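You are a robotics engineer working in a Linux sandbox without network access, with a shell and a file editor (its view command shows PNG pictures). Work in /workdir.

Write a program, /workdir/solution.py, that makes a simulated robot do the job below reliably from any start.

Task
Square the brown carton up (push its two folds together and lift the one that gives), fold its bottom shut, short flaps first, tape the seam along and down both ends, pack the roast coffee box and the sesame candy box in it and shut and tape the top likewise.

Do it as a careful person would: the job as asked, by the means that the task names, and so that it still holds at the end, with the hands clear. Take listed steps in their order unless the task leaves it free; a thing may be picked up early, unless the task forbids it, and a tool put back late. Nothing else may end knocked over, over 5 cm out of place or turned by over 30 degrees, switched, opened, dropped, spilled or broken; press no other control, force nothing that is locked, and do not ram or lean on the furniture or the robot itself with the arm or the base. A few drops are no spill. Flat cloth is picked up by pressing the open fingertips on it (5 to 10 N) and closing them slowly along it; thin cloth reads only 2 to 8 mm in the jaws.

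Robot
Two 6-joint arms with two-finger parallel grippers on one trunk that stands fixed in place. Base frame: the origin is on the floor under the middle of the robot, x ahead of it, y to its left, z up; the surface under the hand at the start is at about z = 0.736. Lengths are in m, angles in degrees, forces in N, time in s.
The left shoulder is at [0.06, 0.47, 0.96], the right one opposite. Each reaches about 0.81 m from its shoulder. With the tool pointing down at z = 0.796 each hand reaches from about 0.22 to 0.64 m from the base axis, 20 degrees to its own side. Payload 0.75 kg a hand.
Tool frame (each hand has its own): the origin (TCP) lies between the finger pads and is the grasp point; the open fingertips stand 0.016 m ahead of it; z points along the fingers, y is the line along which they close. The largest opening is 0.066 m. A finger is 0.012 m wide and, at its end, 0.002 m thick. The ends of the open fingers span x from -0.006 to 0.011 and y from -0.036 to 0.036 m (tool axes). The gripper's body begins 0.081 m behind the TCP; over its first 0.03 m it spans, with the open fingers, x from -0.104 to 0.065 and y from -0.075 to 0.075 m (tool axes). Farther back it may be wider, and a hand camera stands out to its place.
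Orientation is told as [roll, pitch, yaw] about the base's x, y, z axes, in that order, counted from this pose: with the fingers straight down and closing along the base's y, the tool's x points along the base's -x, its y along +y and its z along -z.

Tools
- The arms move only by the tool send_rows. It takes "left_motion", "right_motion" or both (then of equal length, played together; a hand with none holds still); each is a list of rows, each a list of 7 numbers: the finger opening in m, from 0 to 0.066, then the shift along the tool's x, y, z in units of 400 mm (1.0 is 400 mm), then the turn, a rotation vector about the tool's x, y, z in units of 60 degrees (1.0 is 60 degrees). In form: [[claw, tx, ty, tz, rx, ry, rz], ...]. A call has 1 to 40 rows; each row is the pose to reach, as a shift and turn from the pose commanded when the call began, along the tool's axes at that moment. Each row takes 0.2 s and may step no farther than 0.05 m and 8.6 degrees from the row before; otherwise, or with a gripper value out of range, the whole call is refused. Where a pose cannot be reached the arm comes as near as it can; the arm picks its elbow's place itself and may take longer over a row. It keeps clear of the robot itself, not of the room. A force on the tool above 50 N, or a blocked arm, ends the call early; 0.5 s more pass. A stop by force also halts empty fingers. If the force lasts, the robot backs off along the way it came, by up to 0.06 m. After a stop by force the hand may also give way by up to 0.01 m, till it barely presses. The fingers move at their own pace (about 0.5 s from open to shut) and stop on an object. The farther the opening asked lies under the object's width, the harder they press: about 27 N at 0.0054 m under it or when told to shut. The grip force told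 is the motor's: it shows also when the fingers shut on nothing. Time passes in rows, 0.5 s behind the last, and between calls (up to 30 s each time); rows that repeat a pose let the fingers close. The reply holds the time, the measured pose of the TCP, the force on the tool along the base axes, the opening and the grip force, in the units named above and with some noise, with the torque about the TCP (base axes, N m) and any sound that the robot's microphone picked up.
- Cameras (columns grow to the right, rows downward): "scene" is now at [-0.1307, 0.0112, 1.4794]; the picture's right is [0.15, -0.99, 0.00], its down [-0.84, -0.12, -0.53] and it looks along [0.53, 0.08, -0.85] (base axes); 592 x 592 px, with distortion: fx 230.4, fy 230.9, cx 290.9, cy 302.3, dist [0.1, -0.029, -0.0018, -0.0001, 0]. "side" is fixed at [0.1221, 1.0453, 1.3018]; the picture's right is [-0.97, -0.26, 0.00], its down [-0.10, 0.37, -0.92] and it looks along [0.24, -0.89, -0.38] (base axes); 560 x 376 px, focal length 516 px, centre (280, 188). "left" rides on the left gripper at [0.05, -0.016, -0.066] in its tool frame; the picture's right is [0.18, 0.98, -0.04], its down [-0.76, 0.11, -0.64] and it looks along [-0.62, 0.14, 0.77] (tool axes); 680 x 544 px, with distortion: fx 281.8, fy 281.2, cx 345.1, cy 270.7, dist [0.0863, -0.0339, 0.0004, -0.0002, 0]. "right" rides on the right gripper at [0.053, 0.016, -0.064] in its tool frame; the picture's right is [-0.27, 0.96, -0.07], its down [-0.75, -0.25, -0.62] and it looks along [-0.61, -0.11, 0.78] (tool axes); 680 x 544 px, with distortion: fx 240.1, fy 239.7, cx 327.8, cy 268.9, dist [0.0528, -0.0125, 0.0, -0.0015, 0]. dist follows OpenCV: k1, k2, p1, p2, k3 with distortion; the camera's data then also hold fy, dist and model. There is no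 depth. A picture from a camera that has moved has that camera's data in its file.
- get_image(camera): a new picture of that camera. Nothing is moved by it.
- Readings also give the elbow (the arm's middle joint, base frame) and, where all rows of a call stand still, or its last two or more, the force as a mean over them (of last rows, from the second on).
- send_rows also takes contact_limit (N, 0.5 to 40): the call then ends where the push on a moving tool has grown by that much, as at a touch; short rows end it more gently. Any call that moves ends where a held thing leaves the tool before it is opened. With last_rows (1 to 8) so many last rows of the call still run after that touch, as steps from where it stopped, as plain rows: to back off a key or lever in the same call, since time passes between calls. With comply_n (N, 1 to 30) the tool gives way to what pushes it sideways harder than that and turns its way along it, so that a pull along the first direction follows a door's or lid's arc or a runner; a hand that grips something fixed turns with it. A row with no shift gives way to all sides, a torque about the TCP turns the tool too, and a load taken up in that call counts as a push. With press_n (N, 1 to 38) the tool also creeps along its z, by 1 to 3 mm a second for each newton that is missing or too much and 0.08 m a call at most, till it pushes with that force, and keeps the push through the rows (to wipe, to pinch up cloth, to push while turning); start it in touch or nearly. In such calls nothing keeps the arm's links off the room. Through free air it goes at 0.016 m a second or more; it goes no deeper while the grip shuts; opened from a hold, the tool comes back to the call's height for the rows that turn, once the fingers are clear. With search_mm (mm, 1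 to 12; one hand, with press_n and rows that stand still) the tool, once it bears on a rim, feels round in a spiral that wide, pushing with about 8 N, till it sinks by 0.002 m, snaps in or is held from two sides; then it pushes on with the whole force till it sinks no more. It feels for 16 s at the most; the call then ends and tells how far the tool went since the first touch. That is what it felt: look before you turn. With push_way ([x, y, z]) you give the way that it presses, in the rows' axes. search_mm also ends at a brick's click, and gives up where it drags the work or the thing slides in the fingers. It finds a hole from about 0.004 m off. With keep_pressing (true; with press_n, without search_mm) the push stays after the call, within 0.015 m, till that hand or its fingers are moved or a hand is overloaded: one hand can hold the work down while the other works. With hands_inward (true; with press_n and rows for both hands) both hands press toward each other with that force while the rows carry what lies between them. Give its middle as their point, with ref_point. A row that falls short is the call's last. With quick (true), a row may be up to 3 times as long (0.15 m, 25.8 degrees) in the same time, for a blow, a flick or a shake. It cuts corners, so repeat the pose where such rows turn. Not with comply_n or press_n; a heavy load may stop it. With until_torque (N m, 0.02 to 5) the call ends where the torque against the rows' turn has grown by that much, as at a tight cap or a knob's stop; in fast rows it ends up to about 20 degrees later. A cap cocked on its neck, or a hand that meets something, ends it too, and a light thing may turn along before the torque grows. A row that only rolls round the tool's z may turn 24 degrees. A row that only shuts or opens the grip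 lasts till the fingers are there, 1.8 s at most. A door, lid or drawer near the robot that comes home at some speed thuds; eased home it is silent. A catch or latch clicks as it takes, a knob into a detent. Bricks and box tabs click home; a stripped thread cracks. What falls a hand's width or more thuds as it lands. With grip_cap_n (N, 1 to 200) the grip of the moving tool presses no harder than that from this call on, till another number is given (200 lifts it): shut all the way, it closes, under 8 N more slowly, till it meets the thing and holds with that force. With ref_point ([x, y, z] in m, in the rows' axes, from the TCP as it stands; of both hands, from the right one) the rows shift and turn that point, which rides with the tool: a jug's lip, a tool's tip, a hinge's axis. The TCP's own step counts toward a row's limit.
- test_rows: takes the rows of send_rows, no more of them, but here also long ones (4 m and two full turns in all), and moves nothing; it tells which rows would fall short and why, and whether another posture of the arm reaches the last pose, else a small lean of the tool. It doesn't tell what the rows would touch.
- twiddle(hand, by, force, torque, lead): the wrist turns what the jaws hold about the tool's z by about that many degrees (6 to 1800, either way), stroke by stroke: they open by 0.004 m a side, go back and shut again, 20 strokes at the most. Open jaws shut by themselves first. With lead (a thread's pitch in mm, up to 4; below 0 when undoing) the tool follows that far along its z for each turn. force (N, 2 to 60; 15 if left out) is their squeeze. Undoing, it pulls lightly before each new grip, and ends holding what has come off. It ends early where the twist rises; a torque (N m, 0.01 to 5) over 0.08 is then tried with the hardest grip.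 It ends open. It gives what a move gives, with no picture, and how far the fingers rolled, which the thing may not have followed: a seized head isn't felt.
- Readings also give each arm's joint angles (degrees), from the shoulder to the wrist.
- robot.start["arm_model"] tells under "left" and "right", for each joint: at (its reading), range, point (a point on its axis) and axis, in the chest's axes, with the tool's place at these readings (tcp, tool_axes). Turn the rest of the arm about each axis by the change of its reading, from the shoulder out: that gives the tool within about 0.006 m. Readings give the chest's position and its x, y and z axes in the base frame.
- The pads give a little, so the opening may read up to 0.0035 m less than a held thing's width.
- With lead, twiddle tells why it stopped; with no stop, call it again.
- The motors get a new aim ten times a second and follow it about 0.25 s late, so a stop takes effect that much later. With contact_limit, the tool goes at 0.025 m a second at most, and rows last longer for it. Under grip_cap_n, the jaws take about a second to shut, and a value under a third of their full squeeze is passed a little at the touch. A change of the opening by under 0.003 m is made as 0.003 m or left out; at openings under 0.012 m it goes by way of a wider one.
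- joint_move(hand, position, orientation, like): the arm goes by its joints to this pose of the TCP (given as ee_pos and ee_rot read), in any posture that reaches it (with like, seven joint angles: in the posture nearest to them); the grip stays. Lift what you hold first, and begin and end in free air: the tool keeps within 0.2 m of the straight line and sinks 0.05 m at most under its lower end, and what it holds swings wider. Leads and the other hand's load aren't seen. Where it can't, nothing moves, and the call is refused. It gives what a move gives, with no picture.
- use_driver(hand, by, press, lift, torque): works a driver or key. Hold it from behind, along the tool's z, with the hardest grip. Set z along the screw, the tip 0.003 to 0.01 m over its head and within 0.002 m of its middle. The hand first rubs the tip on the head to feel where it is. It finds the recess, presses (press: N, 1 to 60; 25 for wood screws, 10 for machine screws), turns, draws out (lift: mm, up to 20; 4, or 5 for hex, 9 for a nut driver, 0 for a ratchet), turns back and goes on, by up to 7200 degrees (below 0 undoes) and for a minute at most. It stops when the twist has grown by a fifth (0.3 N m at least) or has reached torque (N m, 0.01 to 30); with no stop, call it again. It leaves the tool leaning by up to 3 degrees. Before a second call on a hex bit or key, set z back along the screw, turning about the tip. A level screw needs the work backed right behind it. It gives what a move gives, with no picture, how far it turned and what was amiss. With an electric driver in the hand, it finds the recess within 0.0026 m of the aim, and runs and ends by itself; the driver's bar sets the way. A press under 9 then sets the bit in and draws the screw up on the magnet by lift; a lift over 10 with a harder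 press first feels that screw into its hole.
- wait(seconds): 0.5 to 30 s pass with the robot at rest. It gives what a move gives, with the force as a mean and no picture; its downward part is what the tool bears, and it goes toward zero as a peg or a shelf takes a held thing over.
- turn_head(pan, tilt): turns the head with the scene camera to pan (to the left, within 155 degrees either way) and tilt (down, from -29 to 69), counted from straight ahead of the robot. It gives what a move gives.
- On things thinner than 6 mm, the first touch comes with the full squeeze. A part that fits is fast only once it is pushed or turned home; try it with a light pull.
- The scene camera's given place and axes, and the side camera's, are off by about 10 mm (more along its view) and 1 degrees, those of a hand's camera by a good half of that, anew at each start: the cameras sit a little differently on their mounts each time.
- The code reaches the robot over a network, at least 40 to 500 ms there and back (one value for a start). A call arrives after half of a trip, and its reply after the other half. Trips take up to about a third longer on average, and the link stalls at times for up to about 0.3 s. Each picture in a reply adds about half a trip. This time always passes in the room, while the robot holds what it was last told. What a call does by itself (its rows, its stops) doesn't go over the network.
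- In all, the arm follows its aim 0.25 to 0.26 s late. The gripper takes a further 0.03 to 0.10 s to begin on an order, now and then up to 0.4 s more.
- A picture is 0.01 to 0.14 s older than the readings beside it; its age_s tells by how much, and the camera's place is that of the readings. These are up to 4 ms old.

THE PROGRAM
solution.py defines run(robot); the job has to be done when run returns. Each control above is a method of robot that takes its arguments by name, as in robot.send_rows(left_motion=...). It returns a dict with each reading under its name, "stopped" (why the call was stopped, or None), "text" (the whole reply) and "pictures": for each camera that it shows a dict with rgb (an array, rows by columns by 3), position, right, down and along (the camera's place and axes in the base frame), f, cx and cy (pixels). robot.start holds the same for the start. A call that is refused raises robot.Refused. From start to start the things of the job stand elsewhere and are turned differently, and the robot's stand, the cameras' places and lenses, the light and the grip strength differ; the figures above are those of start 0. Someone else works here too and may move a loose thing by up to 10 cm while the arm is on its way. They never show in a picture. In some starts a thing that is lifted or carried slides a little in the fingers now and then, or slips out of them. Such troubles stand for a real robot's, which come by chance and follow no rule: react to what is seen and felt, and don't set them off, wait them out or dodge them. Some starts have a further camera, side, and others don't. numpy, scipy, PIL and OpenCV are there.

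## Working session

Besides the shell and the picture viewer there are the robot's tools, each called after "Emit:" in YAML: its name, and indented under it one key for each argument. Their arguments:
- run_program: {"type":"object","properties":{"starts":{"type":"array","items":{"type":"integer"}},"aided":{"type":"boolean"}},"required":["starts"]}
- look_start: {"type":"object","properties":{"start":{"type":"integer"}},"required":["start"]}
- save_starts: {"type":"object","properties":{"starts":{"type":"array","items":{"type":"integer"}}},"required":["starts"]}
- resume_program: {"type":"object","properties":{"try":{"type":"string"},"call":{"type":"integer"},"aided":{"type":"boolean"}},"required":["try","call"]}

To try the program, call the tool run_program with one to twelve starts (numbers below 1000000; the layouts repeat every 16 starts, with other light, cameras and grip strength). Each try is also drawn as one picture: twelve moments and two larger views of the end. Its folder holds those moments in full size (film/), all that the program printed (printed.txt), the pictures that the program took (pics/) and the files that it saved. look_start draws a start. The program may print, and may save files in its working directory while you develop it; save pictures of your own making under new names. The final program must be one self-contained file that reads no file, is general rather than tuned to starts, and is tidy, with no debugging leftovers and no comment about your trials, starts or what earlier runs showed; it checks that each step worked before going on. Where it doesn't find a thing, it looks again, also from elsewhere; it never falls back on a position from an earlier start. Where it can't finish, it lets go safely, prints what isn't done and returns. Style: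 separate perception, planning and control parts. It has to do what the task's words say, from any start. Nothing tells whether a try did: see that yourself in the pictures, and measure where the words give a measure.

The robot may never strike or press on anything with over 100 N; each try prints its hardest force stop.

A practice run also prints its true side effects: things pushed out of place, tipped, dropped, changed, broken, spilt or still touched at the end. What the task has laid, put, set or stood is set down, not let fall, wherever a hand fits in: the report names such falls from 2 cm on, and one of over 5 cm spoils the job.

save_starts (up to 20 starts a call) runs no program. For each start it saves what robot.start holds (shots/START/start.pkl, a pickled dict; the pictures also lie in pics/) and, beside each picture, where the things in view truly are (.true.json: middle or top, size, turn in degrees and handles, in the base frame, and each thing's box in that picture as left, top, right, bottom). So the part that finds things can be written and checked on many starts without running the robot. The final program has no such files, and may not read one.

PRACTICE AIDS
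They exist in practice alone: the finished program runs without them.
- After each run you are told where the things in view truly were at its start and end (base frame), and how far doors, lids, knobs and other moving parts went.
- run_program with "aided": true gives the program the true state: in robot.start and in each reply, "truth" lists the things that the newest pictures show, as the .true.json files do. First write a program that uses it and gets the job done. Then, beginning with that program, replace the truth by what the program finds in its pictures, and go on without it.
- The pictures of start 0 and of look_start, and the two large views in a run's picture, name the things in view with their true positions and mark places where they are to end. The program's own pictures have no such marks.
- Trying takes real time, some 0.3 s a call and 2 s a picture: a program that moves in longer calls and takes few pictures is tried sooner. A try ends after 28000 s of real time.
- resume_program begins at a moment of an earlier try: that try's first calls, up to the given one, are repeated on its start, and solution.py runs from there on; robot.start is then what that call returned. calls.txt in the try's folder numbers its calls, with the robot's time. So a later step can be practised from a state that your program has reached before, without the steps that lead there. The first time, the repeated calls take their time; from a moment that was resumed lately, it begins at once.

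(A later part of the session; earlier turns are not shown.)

```bash
cd /workdir; cat src/c_vision.py src/d_calibration.py
```

```text
# ----------------------------------------------------------------------------
# Perception: pictures, and fitting shapes to the warm-coloured things in them
# ----------------------------------------------------------------------------

def sample(image, pixels, outside=0.0):
    return map_coordinates(image, [pixels[..., 1], pixels[..., 0]], order=1, cval=outside, output=np.float32)


class View:
    """An undistorted picture, with its colours balanced so that the bench is (1, 1, 1)."""

    def __init__(self, picture, camera, white=None):
        self.camera = camera
        self.focal = np.array([picture["f"], picture.get("fy", picture["f"])])
        self.centre = np.array([picture["cx"], picture["cy"]])
        lens = np.eye(3)
        lens[:2] = np.c_[np.diag(self.focal), self.centre]
        raw = cv2.undistort(np.asarray(picture["rgb"], np.float32), lens, np.array(picture.get("dist", np.zeros(5)), float))
        self.white = self.bench_colour(raw, white)
        self.rgb = raw / self.white.astype(np.float32)
        self.tint = self.rgb[..., 0] - self.rgb[..., 2]
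        red, green, blue = cv2.split(cv2.GaussianBlur(self.rgb, (0, 0), 0.8) + 0.02)
        self.warmth = np.log(red / blue)
        self.hue = (red - green) / np.maximum(red - blue, 0.02)
        self.warm = (red - blue > 0.19) & (self.warmth > 0.22)
        self.hidden = ((red < 0.38) & ~self.warm).astype(np.uint8)

    def bench_colour(self, raw, white):
        """The bench is the least warm of the large bright areas; a known cast helps to pick it out."""
        x, y = np.mgrid[0.3:0.7:0.01, -0.55:0.4:0.01]
        pixels = self.project(np.c_[x.ravel(), y.ravel(), np.full(x.size, BENCH_HEIGHT)])
        colours = np.stack([sample(raw[..., c], pixels) for c in range(3)], axis=1)
        colours = colours[colours.min(axis=1) > 30]
        if white is not None:
            colours = colours[np.ptp(np.log(colours / white), axis=1) < 0.12]
        if len(colours) < 20:
            return np.full(3, 170.0) if white is None else white
        colours = colours[colours.sum(axis=1) > 0.65 * np.percentile(colours.sum(axis=1), 85)]
        warmth = colours[:, 0] / colours[:, 2]
        return np.median(colours[warmth <= 1.12 * np.percentile(warmth, 15)], axis=0)

    def project(self, points, camera=None):
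        local = apply(inverse(self.camera if camera is None else camera), points)
        return local[..., :2] / np.maximum(local[..., 2:], 0.01) * self.focal + self.centre

    def hull(self, solid):
        return cv2.convexHull(np.round(self.project(solid).clip(-3000, 3000) * 8).astype(np.int32))

    def silhouette(self, solids, grow=0):
        mask = np.zeros(self.tint.shape, np.uint8)
        for solid in solids:
            if apply(inverse(self.camera), solid)[:, 2].min() > 0.01:
                cv2.fillConvexPoly(mask, self.hull(solid), 1, shift=3)
        return cv2.dilate(mask, np.ones((2 * grow + 1,) * 2, np.uint8)) if grow else mask

    def hide(self, spheres):
        """Marks where the robot's arms and its deck may stand in front of things."""
        behind_deck = self.camera[0, 3] < DECK_EDGE
        mask = self.silhouette([cuboid((0.1, -0.6, DECK_TOP), (DECK_EDGE + 0.012, 0.6, DECK_TOP))] * int(behind_deck))
        local = apply(inverse(self.camera), spheres[:, :3])
        for centre, point, radius in zip(self.project(spheres[:, :3]), local, spheres[:, 3]):
            if point[2] > 0.15:
                cv2.circle(mask, (int(centre[0]), int(centre[1])), int(radius * self.focal[0] / point[2] + 1), 1, -1)
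        self.hidden |= mask & ~self.warm

    def without(self, solids):
        """This view with other things taken for mere obstacles to it."""
        other, mask = copy(self), self.silhouette(solids, 1)
        other.hidden, other.warm = self.hidden | mask, self.warm & (mask == 0)
        return other

    def votes(self, wanted=None):
        """+1 where a thing may be, -1 where it cannot, 0 where the view is blocked."""
        wanted = self.warm if wanted is None else wanted
        return np.where(wanted, 1.0, self.hidden - 1.0).astype(np.float32)

    def cover(self, votes, solids):
        """The votes that a shape collects, and its area."""
        mask = self.silhouette(solids)
        x, y, w, h = cv2.boundingRect(mask)
        mask = mask[y:y + h, x:x + w]
        return float((votes[y:y + h, x:x + w] * mask).sum()), max(int(mask.sum()), 1)

    def outline(self, solids):
        """Points on the silhouette, as (vertex, vertex, share between them), and their outward normals."""
        first, second, share, normals, count = [], [], [], [], 0
        corners = [self.project(solid) for solid in solids]
        spacing = np.clip(np.ptp(np.vstack(corners), axis=0).max() / 45, 2, 8)
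        for pixels in corners:
            ring = cv2.convexHull(pixels.astype(np.float32), returnPoints=False)[:, 0]
            for i, j in zip(ring, np.roll(ring, -1)):
                edge = pixels[j] - pixels[i]
                n = int(min(norm(edge), 1500) / spacing + 0.4)
                first += [count + i] * n
                second += [count + j] * n
                share += [(k + 0.5) / n for k in range(n)]
                normals += [unit((edge[1], -edge[0]))] * n
            count += len(pixels)
        marks, normals = np.c_[first, second, share], np.reshape(normals, (-1, 2))
        outside = self.project(marked_points(solids, marks)) + 2.5 * normals
        free = sample(self.silhouette(solids), outside, outside=1.0) < 0.1
        return marks[free], normals[free]

    def edges(self, solids, reach):
        """Looks across the silhouette for the step from warm to grey; also tells how much of it is in view."""
        marks, normals = self.outline(solids)
        pixels = self.project(marked_points(solids, marks))
        steps = np.arange(-reach - 2, reach + 2.1, 0.5)
        line = pixels[:, None] + steps[:, None] * normals[:, None]
        sideways = (normals[:, ::-1] * (1, -1))[:, None]
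        profile = sum(sample(self.tint, line + side * sideways) for side in (-1, 0, 1)) / 3
        fall = -gaussian_filter1d(profile, 1.6, axis=1, order=1, mode="nearest")
        best = np.argmax(fall * (np.abs(steps) <= reach) * np.exp(-0.7 * (steps / reach) ** 2), axis=1)
        rows = np.arange(len(best))
        before, peak, after = (fall[rows, np.clip(best + k, 0, len(steps) - 1)] for k in (-1, 0, 1))
        offset = steps[best] + 0.25 * ((after - before) / np.maximum(2 * peak - before - after, 1e-6)).clip(-2, 2)
        found = pixels + offset[:, None] * normals
        in_view = sample(self.hidden, pixels + 2.5 * normals, outside=1.0) < 0.3
        good = (peak > 0.014) & (np.abs(offset) < reach)
        for out in (2.0, 3.5):
            good &= sample(self.hidden, found + out * normals, outside=1.0) < 0.3
        return Edges(marks[good], normals[good], found[good], int((in_view | good).sum()))


def marked_points(solids, marks):
    vertices = np.vstack(solids)
    share = marks[:, 2:]
    return vertices[marks[:, 0].astype(int)] * (1 - share) + vertices[marks[:, 1].astype(int)] * share


@dataclass
class Edges:
    marks: np.ndarray
    normals: np.ndarray
    pixels: np.ndarray
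    in_view: int

    def misfit(self, view, solids, camera=None):
        return ((view.project(marked_points(solids, self.marks), camera) - self.pixels) * self.normals).sum(axis=1)


@dataclass
class Fit:
    values: np.ndarray
    support: float
    points: int

    @property
    def good(self):
        return self.support > 0.5 and self.points >= 12


def soften(misfit, scale):
    """Residuals whose squares grow only slowly for outliers."""
    return np.sign(misfit) * np.sqrt(np.log1p((misfit / scale) ** 2))


def settle(view, shape, guess, steps, votes=None):
    """Coarse search for the values with which a shape covers most of the wanted colour."""
    votes = view.votes() if votes is None else votes
    values, steps = np.array(guess, float), np.array(steps, float)
    best = view.cover(votes, shape(values))[0]
    random = np.random.default_rng(0)
    for scale in (1, 0.5, 0.25, 0.12):
        moves = np.r_[np.diag(steps)[steps > 0], 0.7 * steps * random.normal(size=(4, len(steps)))] * scale
        for _ in range(4):
            before = best
            for move in np.r_[moves, -moves]:
                score = view.cover(votes, shape(values + move))[0]
                if score > best:
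                    best, values = score, values + move
            if best == before:
                break
    return values


def fit(views, shape, guess, spread, reach=6.0):
    """Fits a shape's silhouette to the edges in the first view, then in all; values with no spread stay fixed."""
    guess, spread = np.array(guess, float), np.array(spread, float)
    basis = np.diag(spread)[spread > 0]
    state = np.zeros(len(basis))
    rounds = [[reach], [0.7 * reach], [3.0], [2.0]]
    if len(views) > 1:
        rounds += [[2.0] + [span] * (len(views) - 1) for span in (12.0, 7.0, 4.0, 3.0)]
    for spans in rounds:
        edges = [view.edges(shape(guess + state @ basis), span) for view, span in zip(views, spans)]

        def misfits(state):
            solids = shape(guess + state @ basis)
            return np.concatenate([edge.misfit(view, solids) / span for view, edge, span in zip(views, edges, spans)])

        state = least_squares(lambda s: np.r_[soften(misfits(s), 1 / 3), s], state, max_nfev=12).x
    near = int((np.abs(misfits(state)) < 0.65).sum())
    return Fit(guess + state @ basis, near / max(sum(edge.in_view for edge in edges), 1), near)


class Plan:
    """A view of the bench from straight above."""

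    CELL = 0.005
    GRID = np.mgrid[0.1:0.9:CELL, -0.85:0.7:CELL]

    def __init__(self, view, height):
        self.pixels = view.project(np.dstack([*self.GRID, np.full(self.GRID[0].shape, height)]))

    def of(self, image):
        return sample(image.astype(np.float32), self.pixels)

    @classmethod
    def at(cls, image, points):
        cells = (np.asarray(points)[..., :2] - cls.GRID[:, 0, 0]) / cls.CELL
        return sample(image, np.atleast_2d(cells[..., ::-1]))

    def match(self, layers, headings):
        """The (x, y, heading) at which templates, given as functions of local x and y, score best."""
        dx, dy = np.mgrid[-50:51, -50:51] * self.CELL
        images = [(self.of(image), template) for image, template in layers]
        best = (-np.inf, None)
        for angle in headings:
            x, y = dx * cos(angle) + dy * sin(angle), dy * cos(angle) - dx * sin(angle)
            score = sum(cv2.filter2D(image, -1, template(x, y).astype(np.float32), borderType=cv2.BORDER_CONSTANT)
                        for image, template in images)
            score[self.GRID[0] > 0.74] = -np.inf
            cell = np.unravel_index(np.argmax(score), score.shape)
            if score[cell] > best[0]:
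                best = (score[cell], (self.GRID[0][cell], self.GRID[1][cell], angle))
        return best[1]


def framed_rectangle(length, width, rim):
    """A template that wants its inside filled and its rim empty."""
    def template(x, y):
        out = np.maximum(np.abs(x) - length / 2, np.abs(y) - width / 2)
        return np.where(out < 0, 1.0, np.where(out < rim, -0.5, 0.0))
    return template


def card_pixels(view):
    return view.warm & (view.warmth < 1.15) & (view.hue > 0.3) & (view.hue < 0.7)


def slot_darkness(view, base):
    """How clearly the slots between short and long flaps show where this reading puts them."""
    x, y = np.meshgrid(WIDTH - LENGTH / 2 + np.arange(-0.016, 0.0161, 0.001), np.r_[-0.115:-0.06:0.004, 0.06:0.115:0.004])
    pixels = view.project(apply(base, np.dstack([x, y, flat_top(x)])))
    red = sample(view.rgb[..., 0], pixels)
    rows = (sample(view.warm.astype(np.uint8), pixels)[:, [0, -1]] > 0.5).all(axis=1)
    return (np.median(red, axis=1) - red.min(axis=1))[rows].mean() if rows.sum() > 5 else 0.0


def find_flat_carton(views, bench, height_spread=0.0):
    """The base of the flat carton, or None; the first view has to show the whole bench."""
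    scene, template = views[0], framed_rectangle(LENGTH + WIDTH, 2 * HALF_TUBE, 0.03)
    x, y, angle = Plan(scene, bench + 0.01).match([(scene.votes(card_pixels(scene)), template)], range(-180, 0, 4))
    readings = [fit(views, lambda values: flat_shape(placed(values)), (x - WIDTH / 2 * cos(a), y - WIDTH / 2 * sin(a), bench, a),
                    (0.02, 0.02, height_spread, 5)) for a in (angle, angle + 180)]
    best = max(readings, key=lambda reading: slot_darkness(scene, placed(reading.values)))
    return placed(best.values) if best.good else None


def find_carton(views, guess, spread, bench=None):
    """The opened carton near a guess, or None; with the bench's height given, it rests on it."""
    def carton(change):
        return guess.changed(change) if bench is None else guess.changed(change).resting(bench)

    def shape(change):
        return carton(change).shape()

    spread = np.array(spread, float)
    start = np.zeros(len(spread))
    results = [fit(views, shape, start, spread)]
    if results[0].support < 0.75:
        results.append(fit(views, shape, settle(views[0], shape, start, spread), spread))
    best = max(results, key=lambda result: result.support)
    return carton(best.values) if best.good else None


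def find_gun(views, bench):
    """The base of the tape gun lying on the bench, or None."""
    scene = views[0]
    vivid = scene.warm & (scene.warmth > 1.1)
    red, orange = vivid & (scene.hue > 0.68), vivid & (scene.hue < 0.62)

    def radius(x, y):
        return np.hypot(x - ROLL[0], y - ROLL[1])

    def handle(x, y):
        return (np.abs(x + 0.088) < 0.065) & (np.abs(y + 0.0175) < 0.012)

    def shape(values):
        return gun_shape(placed(values))

    layers = [(scene.votes(red), lambda x, y: (radius(x, y) < 0.033) | handle(x, y)),
              (scene.votes(orange), lambda x, y: np.abs(radius(x, y) - 0.048) < 0.007)]
    x, y, angle = Plan(scene, bench + 0.05).match(layers, range(-180, 180, 8))
    result = fit(views, shape, settle(scene, shape, (x, y, bench, angle), (0.01, 0.01, 0, 5)), (0.02, 0.02, 0, 5), 4)
    return placed(result.values) if result.good else None


def find_held_gun(views, guess):
    """The base of the gun in the hand, where it may have slid and swung between the fingers, or None."""
    def base(change):
        return guess @ shift(*GUN_HOLD) @ twist(change) @ shift(*-GUN_HOLD)

    def shape(change):
        return gun_shape(base(change))

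    start = settle(views[0], shape, np.zeros(6), (0.004, 0, 0, 0, 5, 0))
    result = fit(views, shape, start, (0.006, 0.002, 0.004, 1, 6, 1.5), 4)
    return base(result.values) if result.good else None


def taped_share(view, points):
    """The share of these points, as far as they show the carton, at which it bears tape."""
    pixels = view.project(points)
    warmth = sample(view.warmth, pixels)[sample(view.warm.astype(np.uint8), pixels) > 0.9]
    return (warmth > 1.0).mean() if len(warmth) else 0.0


def box_colour(view, name):
    """How strongly each pixel shows the box's own colour: yellow for the candy, red for the coffee."""
    excess = view.tint * (2 * view.hue - 1)
    return np.clip((-excess if "candy" in name else excess) / 0.2, 0, 1) * (view.warm & (view.warmth > 0.5))


def find_box(views, bench, name):
    """A box lying on the bench on one of its long faces, or None."""
    scene, size = views[0], np.array(BOX_SIZES[name])
    template = framed_rectangle(size[0] + 0.02, size[1] + 0.03, 0.04)
    x, y, angle = Plan(scene, bench + size[2] / 2).match([(box_colour(scene, name) - 0.1, template)], range(0, 180, 15))
    results = []
    for order, odds in (([0, 1, 2], 1.0), ([0, 2, 1], 0.8)):
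        guess = Box(name, placed((x, y, bench, angle)), size[order])

        def shape(change):
            return guess.changed(change).shape()

        start = settle(scene, shape, np.zeros(10), (0.01, 0.01, 0, 0, 0, 15, 0, 0, 0, 0))
        result = fit(views, shape, start, (0.02, 0.02, 0, 0, 0, 10, 0.05, 0.001, 0.0005, 0.0005), 4)
        results.append((result.support * odds, guess.changed(result.values) if result.good else None))
    return max(results, key=lambda result: result[0])[1]


def disc(radius):
    cells = 2 * int(radius / Plan.CELL) + 1
    return cv2.getStructuringElement(cv2.MORPH_ELLIPSE, (cells, cells))


def distance_from(mask):
    return cv2.distanceTransform((~mask).astype(np.uint8), cv2.DIST_L2, 5) * Plan.CELL


def survey_bench(view, bench, things):
    """Two plans: how far each place is inside the bench's edge, and how far from things foreign to the job."""
    plan = Plan(view, bench)
    shade = np.log(cv2.GaussianBlur(view.rgb, (0, 0), 1.2) + 0.02)
    contrast = cv2.morphologyEx(shade, cv2.MORPH_GRADIENT, np.ones((3, 3), np.uint8)).max(axis=2)
    plain = (np.ptp(shade, axis=2) < 0.14) & (shade[..., 1] > -0.55) & (contrast < 0.06) & (view.hidden == 0)
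    bare = plan.of(plain) > 0.5
    known = cv2.dilate(plan.of(view.silhouette(things)), disc(0.025)) > 0.5
    areas = cv2.connectedComponents(cv2.morphologyEx((bare | known).astype(np.uint8), cv2.MORPH_OPEN, disc(0.03)))[1]
    free = areas == np.argmax(np.bincount(areas[known & (areas > 0)], minlength=1))
    top = np.zeros(free.shape, np.uint8)
    cv2.fillConvexPoly(top, cv2.convexHull(cv2.findNonZero((free & ~known).astype(np.uint8))), 1)
    foreign = top & ~free & (plan.of(view.hidden) < 0.5)
    return distance_from(top == 0), distance_from(cv2.morphologyEx(foreign, cv2.MORPH_OPEN, disc(0.02)) > 0)


class Calibration:
    """Errors of the joint readings and the camera mounts, found from views of the flat carton."""

    ARM = np.r_[1.2, 0.5, 0.5, 2.5, 2.5, 2.5, [0.005] * 3, [0.6] * 3]
    SPREAD = np.r_[0.03, 0.03, 0.02, 5, 0.5, 0.5, 0.01, 0.01, 0.016, [1.2] * 3, ARM, ARM]

    def __init__(self, told, scene, base):
        self.told, self.told_scene, self.guess = told, scene, np.r_[base[:3, 3], heading(base)]
        self.adopt(np.zeros(len(self.SPREAD)))

    def adopt(self, state):
        self.state, values = state, state * self.SPREAD
        self.base = self.guess + values[:4]
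        trunk = shift(z=BENCH_HEIGHT) @ turn_x(values[4]) @ turn_y(values[5]) @ shift(z=-BENCH_HEIGHT)
        self.scene = self.told_scene @ twist(values[6:12])
        self.arms = {hand: self.told[hand].corrected(trunk, part[:6], part[6:])
                     for hand, part in zip(HANDS, values[12:].reshape(2, 12))}

    def camera(self, name, q):
        return self.scene if name == "scene" else self.arms[name].camera(q)

    def first_edges(self, view):
        """The carton's edges in a view whose place is known only roughly."""
        lever = norm(view.camera[:3, 3] - self.base[:3])
        pivot = view.camera @ shift(z=lever)

        def shape(error):
            return flat_shape(pivot @ twist(error) @ inverse(pivot) @ placed(self.base))

        error = settle(view, shape, np.zeros(6), (0.02, 0.02, 0.008, 0, 0, 3), view.votes(card_pixels(view)))
        result = fit([view], shape, error, (0.02, 0.02, 0.02, 4, 4, 4), reach=14)
        return view.edges(shape(result.values), 2.0) if result.good else None

    def solve(self, shots):
        """Fits all errors to the shots (camera name, joint angles, view); tells how well each agrees."""
        def misfits(state):
            self.adopt(state)
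            solids = flat_shape(placed(self.base))
            return [edge.misfit(view, solids, self.camera(name, q)) for (name, q, view), edge in zip(shots, edges) if edge]

        edges = [self.first_edges(view) for _, _, view in shots]
        for scale, reach in ((30.0, None), (3.0, 4.0), (1.0, 2.0), (0.7, 2.0)):
            self.adopt(least_squares(lambda state: np.r_[soften(np.concatenate(misfits(state)), scale) * scale / 2, state],
                                     self.state, max_nfev=8).x)
            if reach:
                for name, q, view in shots:
                    view.camera = self.camera(name, q)
                edges = [view.edges(flat_shape(placed(self.base)), reach) for _, _, view in shots]
        return np.array([(np.abs(misfit) < 1.3).sum() / max(edge.in_view, 1) for misfit, edge in zip(misfits(self.state), edges)])
```

```bash
cd /workdir; cat src/e_planning.py src/f_poses.py
```

```text
# ----------------------------------------------------------------------------
# Planning: ways for the arms
# ----------------------------------------------------------------------------

OPEN, ROW_TIME = 0.066, 0.2
PARKED = np.array([-15.0, -15.0, 95.0, 0.0, 90.0, 0.0])


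def padded(items, length):
    return items + items[-1:] * (length - len(items))


def steps_between(a, b, stride, turn):
    return max(1, int(np.ceil(max(norm((b - a)[:3, 3]) / stride, norm(rotation_between(a, b)) / turn) - 1e-6)))


def rows_between(model, start, end):
    """Into how many rows a straight line between joint angles has to be cut."""
    count = int(np.abs(end - start).max() / 14) + 1
    while True:
        tools = [model.tool(q) for q in np.linspace(start, end, count + 1)]
        if all(steps_between(a, b, 0.045, 8.2) == 1 for a, b in zip(tools, tools[1:])):
            return count
        count += 1 + count // 8


def follow(model, q, poses, counts=None):
    """The joint angles, from q on, along straight lines through the poses; None if they are out of reach."""
    path = []
    for leg, (a, b) in enumerate(zip(poses, poses[1:])):
        count = counts[leg] if counts else steps_between(a, b, 0.03, 10)
        for step in range(1, count + 1):
            q = model.solve(blend(a, b, step / count), q)
            if q is None:
                return None
            path.append(q)
    return path


def best_path(model, poses, near):
    """The joint angles through the poses that keep best off the joints' ends; None if there are none."""
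    paths = [follow(model, q, poses[:1] + poses) for q in model.postures(poses[0])]
    return max(filter(None, paths), default=None,
               key=lambda path: min(25, *map(model.margin, path)) - 0.03 * np.abs(path[0] - near).max())


def cuboid_distances(points, cuboids):
    """Each point's signed distance from the nearest of some cuboids."""
    vertices = np.array(cuboids)
    edges = vertices[:, [4, 2, 1]] - vertices[:, :1]
    beyond = np.abs(np.einsum("pcj,cij->pci", points[:, None] - vertices.mean(axis=1), unit(edges))) - norm(edges) / 2
    return (norm(beyond.clip(min=0)) + beyond.max(axis=2).clip(max=0)).min(axis=1)


def filling_spheres(cuboids, tool):
    """Spheres, in the tool's frame, that stand for cuboids."""
    spheres = []
    for vertices in cuboids:
        edges = vertices[[4, 2, 1]] - vertices[0]
        counts = np.ceil(norm(edges) / 0.05).astype(int)
        shares = (np.array(list(np.ndindex(*counts))) + 0.5) / counts
        spheres += [np.r_[point, norm(norm(edges) / counts) / 2.4] for point in apply(inverse(tool), vertices[0] + shares @ edges)]
    return np.array(spheres)


class Room:
    """What stands still: the bench, foreign things on it, the robot's deck and whatever is beside the robot."""

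    TALL, HALF_WIDTH = 0.28, 0.82
    DECK = cuboid((-0.3, -0.62, 0.7), (DECK_EDGE, 0.62, DECK_TOP))

    def __init__(self, bench, inside, clear):
        self.bench, self.inside, self.clear = bench, inside, clear

    def clearances(self, spheres, cuboids=(), others=None):
        """How far each sphere is from the room, from the cuboids and from other spheres."""
        points = spheres[:, :3]
        foreign = Plan.at(self.clear, points[:, :2].clip(Plan.GRID[:, 0, 0], Plan.GRID[:, -2, -2]))
        distances = [points[:, 2] - self.bench, self.HALF_WIDTH - np.abs(points[:, 1]),
                     np.hypot(foreign, (points[:, 2] - self.bench - self.TALL).clip(min=0)),
                     cuboid_distances(points, [self.DECK, *cuboids])]
        if others is not None:
            distances.append((norm(points[:, None] - others[:, :3]) - others[:, 3]).min(axis=1))
        return np.min(distances, axis=0) - spheres[:, 3]


def find_route(spheres_at, clearances, allowed, start, goal, margin=0.035):
    """Joint angles to pass on the way to the goal; near either end the way may be as tight as the end is."""
    ends = [(spheres[:, :3], clearances(spheres)) for spheres in (spheres_at(start), spheres_at(goal))]

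    def free(q):
        spheres = spheres_at(q)
        needed = np.min([gaps + 0.15 * norm(spheres[:, :3] - points) for points, gaps in ends], axis=0)
        return np.all(clearances(spheres) > np.minimum(needed - 0.004, margin)) and allowed(q)

    def passable(a, b):
        return all(map(free, np.linspace(b, a, int(np.abs((b - a) * (1, 1, 1, 0.4, 0.4, 0.3)).max() / 2.5) + 2)))

    if passable(start, goal):
        return [goal]
    random = np.random.default_rng(0)
    for scale in np.linspace(0.1, 1.6, 600):
        vias = [end + scale * (random.uniform(-1, 1, 6) * (20, 15, 20, 25, 25, 25) - (0, 18, 8, 0, 0, 0))
                + random.uniform(0, 0.3) * (other - end) for end, other in ((start, goal), (goal, start))]
        vias = np.clip(vias, (-60, -60, 15, -172, -100, -172), (110, 65, 165, 172, 120, 172))
        if passable(start, vias[0]) and passable(goal, vias[1]) and passable(*vias):
            return [*vias, goal]
    return None


def facing(model, eye, target, up):
    """The tool pose that puts the hand's camera at eye, with the target in the clear above the fingers."""
    return frame(eye, target - eye, x=up) @ inverse(frame(model.mount[:3, 3], (-0.3, 0, 1), x=X))


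def viewpoints(model, target, distances, is_free, count):
    """Joint angles, chosen at random, from which the hand's camera sees the target."""
    random, found = np.random.default_rng(0), []
    homeward = atan2(*(model.shoulder - target)[1::-1])
    for _ in range(60 * count):
        eye = apply(shift(*target) @ turn_z(random.uniform(0, 360)) @ turn_y(random.uniform(5, 58)), Z * random.uniform(*distances))
        up = turn_z(homeward + random.uniform(-110, 110))[:3, 0] - 0.3 * Z
        found += [q for q in model.postures(facing(model, eye, target, up))
                  if model.margin(q) > 8 and q[2] > 25 and abs(q[3]) < 115 and abs(q[4]) > 8 and is_free(q)]
        if len(found) >= count:
            break
    return found


def telling_views(model, candidates, target, count):
    """The views that tell most about where the fingertips are when they work at the bench's middle."""
    def slopes(quantity):
        errors = np.diag(Calibration.ARM) / 100
        return np.array([quantity(model.corrected(np.eye(4), e[:6], e[6:])) - quantity(model) for e in errors]) * 100

    def image(camera):
        local = apply(inverse(camera), target + cuboid((-0.12, -0.12, 0), (0.12, 0.12, 0))[::2])
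        return (local[:, :2] / local[:, 2:]).ravel() / 0.003

    side = np.sign(model.shoulder[1])
    working = [model.nearest(frame((0.37, 0, 0.85), z, x=-X), PARKED) for z in ((0, -side, -2), (1, -side, -2), (0, -side, 0))]
    tips = slopes(lambda m: np.concatenate([m.tool(q)[:3, 3] for q in working]))
    gains = [(lambda s: s @ s.T)(slopes(lambda m: image(m.camera(q)))) for q in candidates]
    known, chosen = np.eye(len(Calibration.ARM)), []
    for _ in range(min(count, len(candidates))):
        best = min(set(range(len(gains))) - set(chosen), key=lambda i: np.trace(tips.T @ np.linalg.solve(known + gains[i], tips)))
        known, chosen = known + gains[best], chosen + [best]
    tour = [PARKED]
    while chosen:
        chosen.sort(key=lambda i: np.abs(candidates[i] - tour[-1]).sum())
        tour.append(candidates[chosen.pop(0)])
    return tour[1:]


# ----------------------------------------------------------------------------
# Planning: where the hands go. On the standing carton x points to its far end, y to its left
# ----------------------------------------------------------------------------

TIP = 0.016
WORK_HEADING = -25.0
TAIL = 0.046
GUN_GRIP = frame(GUN_HOLD, (sin(42), 0, -cos(42)), x=X)
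PACKING_GRIPS = [(-0.022, 15, 0)]
SHIFTING_GRIPS = list(product((0, -0.025, 0.025), (0, 15, 30, 45, 55), (0, -8, 8)))


def raised(matrix, height):
    return shift(z=height) @ matrix


def backed(tool, distance):
    return tool @ shift(z=-distance)


def fingertips(position, z, x):
    return frame(position, z, x=x) @ shift(-0.0025, 0, -TIP)


def flat_middle(base):
    return base @ shift(WIDTH / 2)


def opening_base(place):
    """Where the flat carton is opened, for a work place."""
    return placed((max(0.40, place[0, 3] + 0.01), place[1, 3] + 0.04, place[2, 3], -100))


def pressing(base, outward, radius):
    """Open fingertips on the flat carton, so far out from its middle; the hand leans outward."""
    point = flat_middle(base)[:3, 3] + radius * outward
    height = flat_top(apply(inverse(base), point)[0]) + 0.001
    return fingertips(point + height * Z, -sin(19) * outward - cos(19) * Z, outward)


def at_left_fold(base, out=0.0, height=0.003, lean=38):
    return base @ fingertips((-LENGTH / 2 - 0.0016 - out, 0, height), (sin(lean), 0, -cos(lean)), -Y)


def at_right_fold(base, corner, out=0.0, lean=38):
    along, height = LENGTH / 2 + WIDTH * cos(corner) + 0.0016 + out, 0.0028 + (WIDTH + 0.0025) * sin(corner)
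    return base @ fingertips((along, 0, height), (-sin(lean), 0, -cos(lean)), -Y)


def pinching(carton, end, lean, along=0.01, height=0.103):
    """The hold on an upright short flap: end is -1 for the near one, and the hand leans toward the left wall."""
    return carton.end_wall(end) @ frame((0, along, height), (0, -sin(lean), -cos(lean)), x=-Y)


def leaning(rim, point, far, left, x=-Y):
    """Fingertips at a point over the carton, the hand leaning so far toward its far end and its left side."""
    return rim @ fingertips(point, (-sin(far) / cos(far), -sin(left) / cos(left), -1), x)


def on_flap(angle, radius, off):
    """How far inward and upward of its hinge a point off a flap's outer face lies."""
    return radius * sin(angle) - off * cos(angle), radius * cos(angle) + off * sin(angle)


def on_near_flap(rim, angle, radius):
    inward, up = on_flap(angle, radius, 0.003)
    return leaning(rim, (inward - 0.112, 0.008, up - CARD), -min(26, angle / 2 + 5), 10) @ shift(y=-OPEN / 2)


def on_far_flap(rim, angle, radius):
    inward, up = on_flap(angle, radius, 0.003)
    return leaning(rim, (0.112 - inward, -0.015, up - CARD), 24, angle / 4 - 45) @ shift(y=-0.026)


def on_short_flaps(rim, left):
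    """The open left hand holds the far flap down with one fingertip and the near one with the other finger's side."""
    return leaning(rim, (0.048, 0.017, -0.008), -24, left) @ shift(y=OPEN / 2)


def on_right_flap(rim, angle, radius, dip, along=0.015):
    """The open right hand's upper fingertip on the long flap; its lower one ends up beside the wall."""
    inward, up = on_flap(angle, radius, 0.002)
    return (rim @ frame((along, inward - 0.077, up), (0, cos(dip), -sin(dip)), x=-X)
            @ turn_y(9) @ shift(-0.001, -OPEN / 2 - 0.001, -TIP))


def on_left_flap(rim, angle, radius, along=0.0):
    """The open left hand's outer fingertip on the long flap; its other one ends up beyond the seam."""
    across = 0.081 - radius * sin(angle) + 0.002 * cos(angle) - OPEN / 2
    return leaning(rim, (along, across, radius * cos(angle) + 0.005 * sin(angle)), -35, 0, x=-X)


def beside_seam(rim, height):
    return leaning(rim, (-0.02, 0.06, height), 0, 42, x=Y)


def splaying(rim, side, angle):
    """The hold on a long flap that is bent outward; side is 1 for the left one."""
    hinge = rim @ shift(-side * 0.04, side * (SIDE - CARD / 2)) @ turn_x(-side * angle)
    return hinge @ frame((0, 0, 0.06), (side * sin(16), 0, -cos(16)), x=-X)


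def rolling(rim, along, height, tilt):
    """The gun's pose with its roller at a point over the seam; it tilts its nose toward the near end."""
    return rim @ frame((along, 0, height), -Y, x=sin(tilt) * X - cos(tilt) * Z) @ shift(*-ROLLER)


def clamping(foot, side, turn, height, out=0.0):
    """Fingertips on the long walls: the left pair turns the carton about the right ones."""
    if side < 0:
        return foot @ frame((0, -SIDE - out, height - 0.003), Y, x=-Z) @ turn_y(28) @ shift(0.003, 0, -TIP)
    return foot @ shift(z=height) @ turn_y(turn) @ frame((0, SIDE + out, 0), -Y, x=-X) @ shift(-0.001, 0, -TIP)


def box_grip(size, along, tilt, lean):
    """The tool's pose on a box, across its width; it tilts toward the box's x axis."""
    return shift(along, 0, size[2] - 0.008) @ turn_x(lean) @ frame((0, 0, 0), (-sin(tilt), 0, -cos(tilt)), x=X)


def low_spheres(model, side, place):
    """The room that an arm takes up near the bench while it works at the place."""
    base = opening_base(place)
    tools = [at_left_fold(base, 0.03, lean=44) if side > 0 else at_right_fold(base, 2, 0.015),
             clamping(place, side, 0, 0.09, 0.03), clamping(place, side, 180, 0.086)]
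    postures = [model.nearest(tool, PARKED) for tool in tools]
    return np.vstack([arm_spheres(model.links(q), 0.0) for q in postures if q is not None])


def choose_place(room, right_model, gun):
    """The foot of the standing carton: within easy reach, well on the bench, and clear of other things."""
    def cost(place):
        overhang = 0.10 - Plan.at(room.inside, place[:3, 3])[0]
        crowding = 0.03 - Plan.at(room.clear, apply(place, [(0.19, 0, 0), (0.23, 0, 0)])).mean()
        spheres = low_spheres(right_model, -1, place)
        grazing = (spheres[:, 3] + 0.015 - cuboid_distances(spheres[:, :3], gun_bulk(gun))).max()
        return norm(place[:2, 3] - (0.375, 0)) + 8 * max(overhang, 0) + 3 * max(crowding, 0) + 3 * max(grazing, 0)

    return min((placed((x, y, room.bench, WORK_HEADING))
                for x in np.arange(0.355, 0.44, 0.01) for y in np.arange(0, 0.041, 0.01)), key=cost)


def parking_places(room, left_model, place, box, others):
    """Poses for a box, beside the work place and pointing at the left shoulder; the roomiest come first."""
    busy, scored = low_spheres(left_model, 1, place), []
    for x, y in np.mgrid[0.29:0.62:0.015, 0.27:0.56:0.015].reshape(2, -1).T:
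        base = placed((x, y, room.bench, atan2(left_model.shoulder[1] - y, left_model.shoulder[0] - x)))
        solids = replace(box, base=base).shape()
        rim = apply(base, [(along, across, 0.02) for along in (-0.065, 0, 0.065) for across in (-0.03, 0.03)])
        gaps = [Plan.at(room.inside, rim).min() + 0.015, Plan.at(room.clear, rim).min() - 0.04,
                (cuboid_distances(busy[:, :3], solids) - busy[:, 3]).min(), cuboid_distances(rim, others).min() - 0.03]
        scored.append((min(*gaps, 0.035) - 0.01 * x, base))
    return [base for score, base in sorted(scored, key=lambda item: -item[0]) if score > 0]


def relay_places(room, left_model, box, others):
    """Poses for a box, between the arms, at which the left hand can take it."""
    for x, y, turn in product(np.arange(0.32, 0.52, 0.04), np.arange(0.16, -0.05, -0.04), (0, -30, 30, -60, 60, 90)):
        base = placed((x, y, room.bench, turn + atan2(left_model.shoulder[1] - y, left_model.shoulder[0] - x)))
        rim = apply(base, [(along, across, 0.005) for along in (-0.065, 0, 0.065) for across in (-0.03, 0.03)])
        if min(Plan.at(room.inside, rim).min(), Plan.at(room.clear, rim).min(), cuboid_distances(rim, others).min()) > 0.015:
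            if box_grasps(left_model, replace(box, base=base), lambda spheres: room.clearances(spheres, others), PACKING_GRIPS):
                yield from (base, base @ turn_z(180))


def box_grasps(model, box, clearances, grips):
    """Ways to take a box, as (merit, the box with its x axis toward the hand's tilt, grip); the best come first."""
    grasps = []
    for turn, (along, tilt, lean) in product((0, 180), grips):
        turned, grip = replace(box, base=box.base @ turn_z(turn)), box_grip(box.size, along, tilt, lean)
        tool = turned.base @ grip
        path = best_path(model, [backed(tool, 0.09), tool, raised(tool, 0.04)], PARKED)
        if path and min(q[2] for q in path) > 22:
            gap = min(clearances(arm_spheres(model.links(q), OPEN)).min() for q in path)
            merit = 600 * min(gap, 0.012) - 0.1 * abs(tilt - 15) - abs(lean) - 100 * abs(along) - 0.03 * abs(path[-1][5])
            if gap > -0.008:
                grasps.append((merit, turned, grip))
    return sorted(grasps, key=lambda grasp: -grasp[0])
```

```bash
cd /workdir; cat src/g_control.py; cat dev/lib.py; cat dev/dry2.py
```

```text
# ----------------------------------------------------------------------------
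# Control: the soft joints are led ahead by what their load and friction take
# ----------------------------------------------------------------------------

@dataclass
class Move:
    arm: "Arm"
    poses: list
    grip: float
    push: np.ndarray


@dataclass
class Cargo:
    """What a hand carries, in its tool frame: its bulk, its upper side, its weight, and where it presses."""

    spheres: np.ndarray
    top: tuple = (0, 0, 0)
    weight: float = 0.0
    middle: tuple = (0, 0, 0)
    nose: tuple = (0, 0, 0)


class Arm:
    """What an arm reads, where it is meant to be, and what it has been told so as to get there."""

    GIVE = np.array([0.9, 0.3, 0.3, 1.1, 0.5, 4.0])
    SAG = np.array([0.75, 0.165, 0.2, 0.8, 0.35, 2.5])
    FRICTION = np.array([0.25, 0.06, 0.28, 0.15, 0.1, 0.37])
    LOAD_FRICTION = np.array([0.1, 0.107, 0.11, 0.15, 0.05, 0.0])
    NOTHING = Cargo(np.zeros((0, 4)))

    def __init__(self, name, start):
        self.name = name
        self.told = self.model = Kinematics(name, start)
        self.cargo, self.way = self.NOTHING, np.zeros(6)
        self.read(start)
        self.grip = min(self.gap, OPEN)
        self.stay(start)

    def read(self, reply):
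        self.q = np.delete(reply[self.name + "_joint angles"], 2)
        self.gap = reply[self.name + "_finger_gap"]

    def stay(self, reply):
        """Takes the measured pose for the commanded one, as the robot does after a stop."""
        self.aim_q = self.order_q = self.q
        self.sent = read_pose(reply[self.name + "_ee_pos"], reply[self.name + "_ee_rot"])
        self.push, self.bias = np.zeros(3), np.zeros(6)

    @property
    def pose(self):
        return self.model.tool(self.q)

    @property
    def aim(self):
        return self.model.tool(self.aim_q)

    @property
    def lag(self):
        return (self.aim - self.pose)[:3, 3]

    def spheres(self, q):
        links = self.model.links(q)
        carried = np.c_[apply(links[4], self.cargo.spheres[:, :3]), self.cargo.spheres[:, 3]]
        return np.r_[arm_spheres(links, self.grip), carried]

    def to(self, *poses, grip=None, push=None):
        """A move through these poses; the opening and the force to push with stay unless given."""
        return Move(self, list(poses) or [self.aim], self.grip if grip is None else grip,
                    self.push if push is None else push * np.ones(3))

    def lead(self, q, push):
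        """Sets the joint angles to order so that the arm comes to rest at q, pushing."""
        self.way = np.clip(self.way + (q - self.aim_q) / 0.15, -1, 1)
        axes, weight = self.told.tool(q)[:3, :3], -self.cargo.weight * Z
        wrench = np.r_[weight - push, np.cross(axes @ self.cargo.middle, weight) - np.cross(axes @ self.cargo.nose, push)]
        load = self.told.weight_torques(q) + self.told.jacobian(q).T @ wrench
        self.aim_q, self.push = q, push
        self.order_q = q - self.SAG * load + (self.FRICTION + self.LOAD_FRICTION * abs(load)) * self.way + self.bias

    def force_of(self, bias):
        return np.linalg.lstsq(self.told.jacobian(self.q)[:3].T, bias / self.GIVE, rcond=None)[0]

    def insist(self, most):
        """Leads further by what the joints fell short, up to so many newtons."""
        bias = self.bias + 0.8 * (self.aim_q - self.q)
        self.bias = bias * min(1, most / (norm(self.force_of(bias)) + 1e-9))

    def ease(self, keep_force=False):
        self.push = self.push + keep_force * self.force_of(self.bias)
        self.bias = np.zeros(6)


class Rig:
    """Both arms and the cameras."""

    MOST_ROWS = 40

    def __init__(self, robot):
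        self.robot = robot
        self.left, self.right = self.arms = [Arm(name, robot.start) for name in HANDS]
        self.heard = ""

    def other(self, arm):
        return self.right if arm is self.left else self.left

    def call(self, name, **arguments):
        reply = getattr(self.robot, name)(**arguments)
        self.heard += " " + str(reply.get("heard") or "")
        if "left_ee_pos" in reply:
            for arm in self.arms:
                arm.read(reply)
        if reply.get("stopped"):
            for arm in self.arms:
                arm.stay(reply)
            raise Stopped(reply["stopped"])
        return reply

    def listen(self):
        """What has been heard since the last time of asking."""
        heard, self.heard = self.heard, ""
        return heard

    def picture(self, camera):
        return self.call("get_image", camera=camera)["pictures"][camera]

    def wait(self, seconds):
        self.call("wait", seconds=seconds)

    def anchor(self, arm):
        """Gives the arm its present pose as an absolute aim, so that later rows count from a known one."""
        arm.bias = np.zeros(6)
        arm.lead(arm.q, np.zeros(3))
        arm.sent = arm.told.tool(arm.order_q)
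        with suppress(self.robot.Refused):
            self.call("joint_move", hand=arm.name, position=arm.sent[:3, 3].tolist(),
                      orientation=told_angles(arm.sent).tolist(), like=np.insert(arm.order_q, 2, 0).tolist())

    def send(self, orders, **options):
        """Sends each arm its list of (pose, opening)."""
        motions = {}
        for arm, rows in orders.items():
            steps = [(inverse(arm.sent) @ tool, grip) for tool, grip in rows]
            motions[arm.name + "_motion"] = [
                np.r_[grip, step[:3, 3] / 0.4, rotation_between(np.eye(4), step) / 60].tolist() for step, grip in steps]
        before = {arm: arm.sent for arm in orders}
        try:
            for arm, rows in orders.items():
                arm.sent, arm.grip = rows[-1]
            reply = self.call("send_rows", **motions, **options)
        except self.robot.Refused as refusal:
            for arm in orders:
                arm.sent, arm.aim_q, arm.order_q = before[arm], arm.q, arm.q
            raise Stopped(str(refusal)) from refusal
        if "out of reach" in reply["text"]:
            for arm in orders:
                self.anchor(arm)
            raise Stopped("a pose was out of reach")

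    def play(self, tracks, **options):
        """Leads each arm through its list of (joint angles, opening, push), all of one length."""
        orders = {arm: [] for arm in tracks}
        for points in zip(*tracks.values()):
            starts = [arm.order_q for arm in tracks]
            for arm, (q, _, push) in zip(tracks, points):
                arm.lead(q, push)
            count = max(rows_between(arm.told, start, arm.order_q) for arm, start in zip(tracks, starts))
            for arm, start, (_, grip, _) in zip(tracks, starts, points):
                orders[arm] += [(arm.told.tool(q), grip) for q in np.linspace(start, arm.order_q, count + 1)[1:]]
        for first in range(0, max(map(len, orders.values())), self.MOST_ROWS):
            self.send({arm: rows[first:first + self.MOST_ROWS] for arm, rows in orders.items()}, **options)

    def move(self, *moves, speed=0.1, turn=25, hold=0, **options):
        """Takes the hands together along straight lines; hold adds rows at the end, for the fingers."""
        legs = max(len(move.poses) for move in moves)
        ways = [padded([move.arm.aim] + move.poses, legs + 1) for move in moves]
        counts = [max(steps_between(way[leg], way[leg + 1], speed * ROW_TIME, turn * ROW_TIME) for way in ways)
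                  for leg in range(legs)]
        ramp = max(1, *(int(norm(move.push - move.arm.push) / 3) for move in moves))
        tracks = {}
        for move, way in zip(moves, ways):
            arm = move.arm
            path = follow(arm.model, arm.aim_q, way, counts)
            if path is None:
                raise Failure(f"the {arm.name} hand cannot reach {way[-1][:3, 3].round(2)}")
            tracks[arm] = [(q, move.grip, arm.push + (move.push - arm.push) * min(1, row / ramp))
                           for row, q in enumerate(padded(path, max(len(path), ramp) + hold), 1)]
        self.play(tracks, **options)

    def steer(self, *moves, most=8, again=0, speed=0.05):
        """Like move, but makes up after each pose for what the hands were pushed aside."""
        legs = max(len(move.poses) for move in moves) + again
        for leg in range(legs):
            self.move(*(replace(move, poses=[padded(move.poses, legs)[leg]]) for move in moves), speed=speed)
            for move in moves:
                move.arm.insist(most)

    def swing(self, arm, path, grip=None):
        """Takes one arm through a list of joint angles."""
        self.play({arm: [(q, arm.grip if grip is None else grip, np.zeros(3)) for q in path]})


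class Sight:
    """Takes pictures and turns them into views, with the cameras where the calibration puts them."""

    def __init__(self, rig):
        self.rig, self.scene_camera = rig, None
        self.whites = {name: [] for name in ("scene", *HANDS)}

    def shot(self, arm=None):
        name = arm.name if arm else "scene"
        picture = self.rig.picture(name)
        camera, q = told_camera(picture), None
        if arm:
            q = arm.told.nearest(camera @ inverse(arm.told.mount), arm.q)
            q = arm.q if q is None else q
            camera = arm.model.camera(q)
        elif self.scene_camera is not None:
            camera = self.scene_camera
        whites = self.whites[name]
        view = View(picture, camera, np.median(whites, axis=0) if len(whites) > 2 else None)
        whites.append(view.white)
        view.hide(np.vstack([arm_spheres(each.model.links(each.q), each.gap) for each in self.rig.arms]))
        return name, q, view

    def look(self, *arms):
        """Views from the head and from these hands."""
        self.rig.wait(0.5)
        return [self.shot(arm)[2] for arm in (None, *arms)]
"""loads src/* into one namespace, with true file names in tracebacks"""
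import glob as _g,pickle,json,sys,time
for _f in sorted(_g.glob('/workdir/src/[a-z]_*.py')): exec(compile(open(_f).read(),_f,'exec'))
np.set_printoptions(precision=3,suppress=True,linewidth=200)
def truth(k):
    return {t['name']:t for j in(k%16,k%16+16) for f in sorted(_g.glob(f'/workdir/shots/{j}/pics/*.true.json')) for t in json.load(open(f))['things']}
def start(k): return pickle.load(open(f'/workdir/shots/{k}/start.pkl','rb'))
def draw(view,shapes,zoom=3,pad=25,box=None):
    im=cv2.resize((view.rgb[...,::-1]*170).clip(0,255).astype(np.uint8),None,fx=zoom,fy=zoom,interpolation=cv2.INTER_CUBIC); A=[]
    for solids in shapes:
        m,n=view.outline(solids); P=view.project(marked_points(solids,m)); A.append(P); e=view.edges(solids,2.5)
        for p in P: cv2.circle(im,tuple(((p+.5)*zoom).astype(int).tolist()),1,(255,0,0),-1)
        for p in e.pixels: cv2.circle(im,tuple(((p+.5)*zoom).astype(int).tolist()),1,(0,255,0),-1)
    A=np.vstack(A+[np.zeros((0,2))])
    if box is None and not len(A): return im
    x0,y0,x1,y1=(np.array(box if box is not None else np.r_[A.min(0)-pad,A.max(0)+pad]).clip(0)*zoom).astype(int); return im[y0:y1,x0:x1]
def sheet(T,cols,w,h,out='/tmp/m.png',names=None):
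    R=[]
    for i,t in enumerate(T):
        s=min(w/t.shape[1],h/t.shape[0]); t=cv2.resize(t,(max(1,int(t.shape[1]*s)),max(1,int(t.shape[0]*s))),interpolation=cv2.INTER_AREA); t=np.pad(t,((0,h-t.shape[0]),(0,w-t.shape[1]),(0,0)))
        if names: cv2.putText(t,str(names[i]),(3,14),0,.5,(0,0,255))
        R.append(t)
    while len(R)%cols: R.append(R[0]*0)
    cv2.imwrite(out,np.vstack([np.hstack(R[i:i+cols]) for i in range(0,len(R),cols)]))
_fit=fit; LAST=[]
def fit(*a,**k):
    r=_fit(*a,**k); LAST.append(r); return r
def old(run,name):
    p=pickle.load(open(f'/workdir/runs/{run:03d}_start1/shot_{name}.pkl','rb')); v=View(p,told_camera(p)); v.hide(np.zeros((0,4))); v.truth={t['name']:t for t in p['truth']}; return v
"""kinematic dry run with ideal perception"""
from lib import *
import lib,traceback
class Bot:
    class Refused(Exception): pass
def dry(k,place=None,quiet=False,gun=None,first='make room',last=None):
    t=truth(k); Bot.start=s=start(k); J=Job(Bot); R=J.rig; zt=t['roast coffee box']['foot_top_z'][0]; st=dict(rows=0,calls=0,step='',w={})
    def warn(kind,val):
        f=[f for f in traceback.extract_stack() if 'h_job' in f.filename]; key=(st['step'],kind,f[0].lineno if f[0].name!='<lambda>' else f[1].lineno); st['w'][key]=min(val,st['w'].get(key,9))
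    def send(orders,**o):
        st['calls']+=1; st['rows']+=max(map(len,orders.values()))
        for rows in zip(*orders.values()):
            for a,(T,g) in zip(orders,rows):
                if norm((T-a.sent)[:3,3])>.05 or norm(rotation_between(T,a.sent))>8.6: warn('step',0)
                a.sent=T; a.grip=g; q=a.told.nearest(T,a.__dict__.get('cq',a.q))
                if q is None or a.told.margin(q)<0: warn('reach'+a.name[0],0); continue
                a.cq=q; S=arm_spheres(a.told.links(q),g)[:-7]; d=(cuboid_distances(S[:,:3],[Room.DECK])-S[:,3]).min()
                if d<0: warn('deck'+a.name[0],d)
        for a in orders: a.q=a.aim_q; a.gap=a.grip or (J.boxes[st['box']].size[1] if o.get('grip_cap_n') and not J.held_box else a.gap if J.held_box else .022 if 'gun' in st['step'] else .002)
        A,B=(a.spheres(a.q) for a in R.arms); d=(norm(A[:,None,:3]-B[:,:3])-A[:,3:]-B[:,3]).min()
        if d<-.012: warn('arms',d)
        if J.room:
          for a in orders:
            S=a.spheres(a.q); d=(cuboid_distances(S[8:30,:3],J.things('carton')+[Room.DECK-9])-S[8:30,3]).min()
            if d<-.002 and st['step'][:3] not in('gun','bac'): warn('thing'+a.name[0],d)
    R.send=send; R.wait=lambda s:None
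    def see_box(n,*a): st['box']=n; return J.boxes[n]
    def see_carton(g,sp,*a,resting=True): J.flat=None; J.carton=g.resting(zt) if resting else g; return J.carton
    J.see_flat=lambda *a:J.flat; J.see_box=see_box; J.see_gun=lambda *a:J.gun; J.see_carton=see_carton; J.see_held_gun=lambda:None; J.check_seal=lambda:None; R.listen=lambda:'rip snap'
    drag=J.drag
    def dr(h,a,b): drag(h,a,b); J.flat=b
    J.drag=dr
    p=s['pictures']['scene']; v=View(p,told_camera(p)); v.hide(np.vstack([a.spheres(a.q) for a in R.arms])); J.flat=find_flat_carton([v],zt); J.survey(v,zt)
    if gun is not None: J.gun=placed((*gun[:2],zt,gun[2]))
    J.survey=lambda *a:None; J.sight.look=lambda:[v]; R.play({a:[(PARKED,OPEN,np.zeros(3))] for a in R.arms})
    cp=lib.choose_place
    if place: lib.choose_place=lambda *a:placed((*place,zt,WORK_HEADING))
    t0=time.time(); res='ok'; rows={}
    for n,f in J.steps()[1:]:
        st['step']=n; r0=st['rows']
        try: f()
        except Failure as e: res=f'FAIL {n} {e} {[f.lineno for f in traceback.extract_tb(e.__traceback__) if "h_job" in f.filename]}'; break
        rows[n]=st['rows']-r0
        if n==last: break
    lib.choose_place=cp
    print(k,J.place[:2,3],res,f"{st['calls']}c {st['rows']}r {time.time()-t0:.0f}s",' '.join(f'{a}:{b}@{c}={v*1e3:.0f}' for (a,b,c),v in st['w'].items()),flush=True); return J,rows
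if __name__=='__main__':
    for k in sys.argv[1:]: J,rows=dry(int(k))
    print(rows)
```

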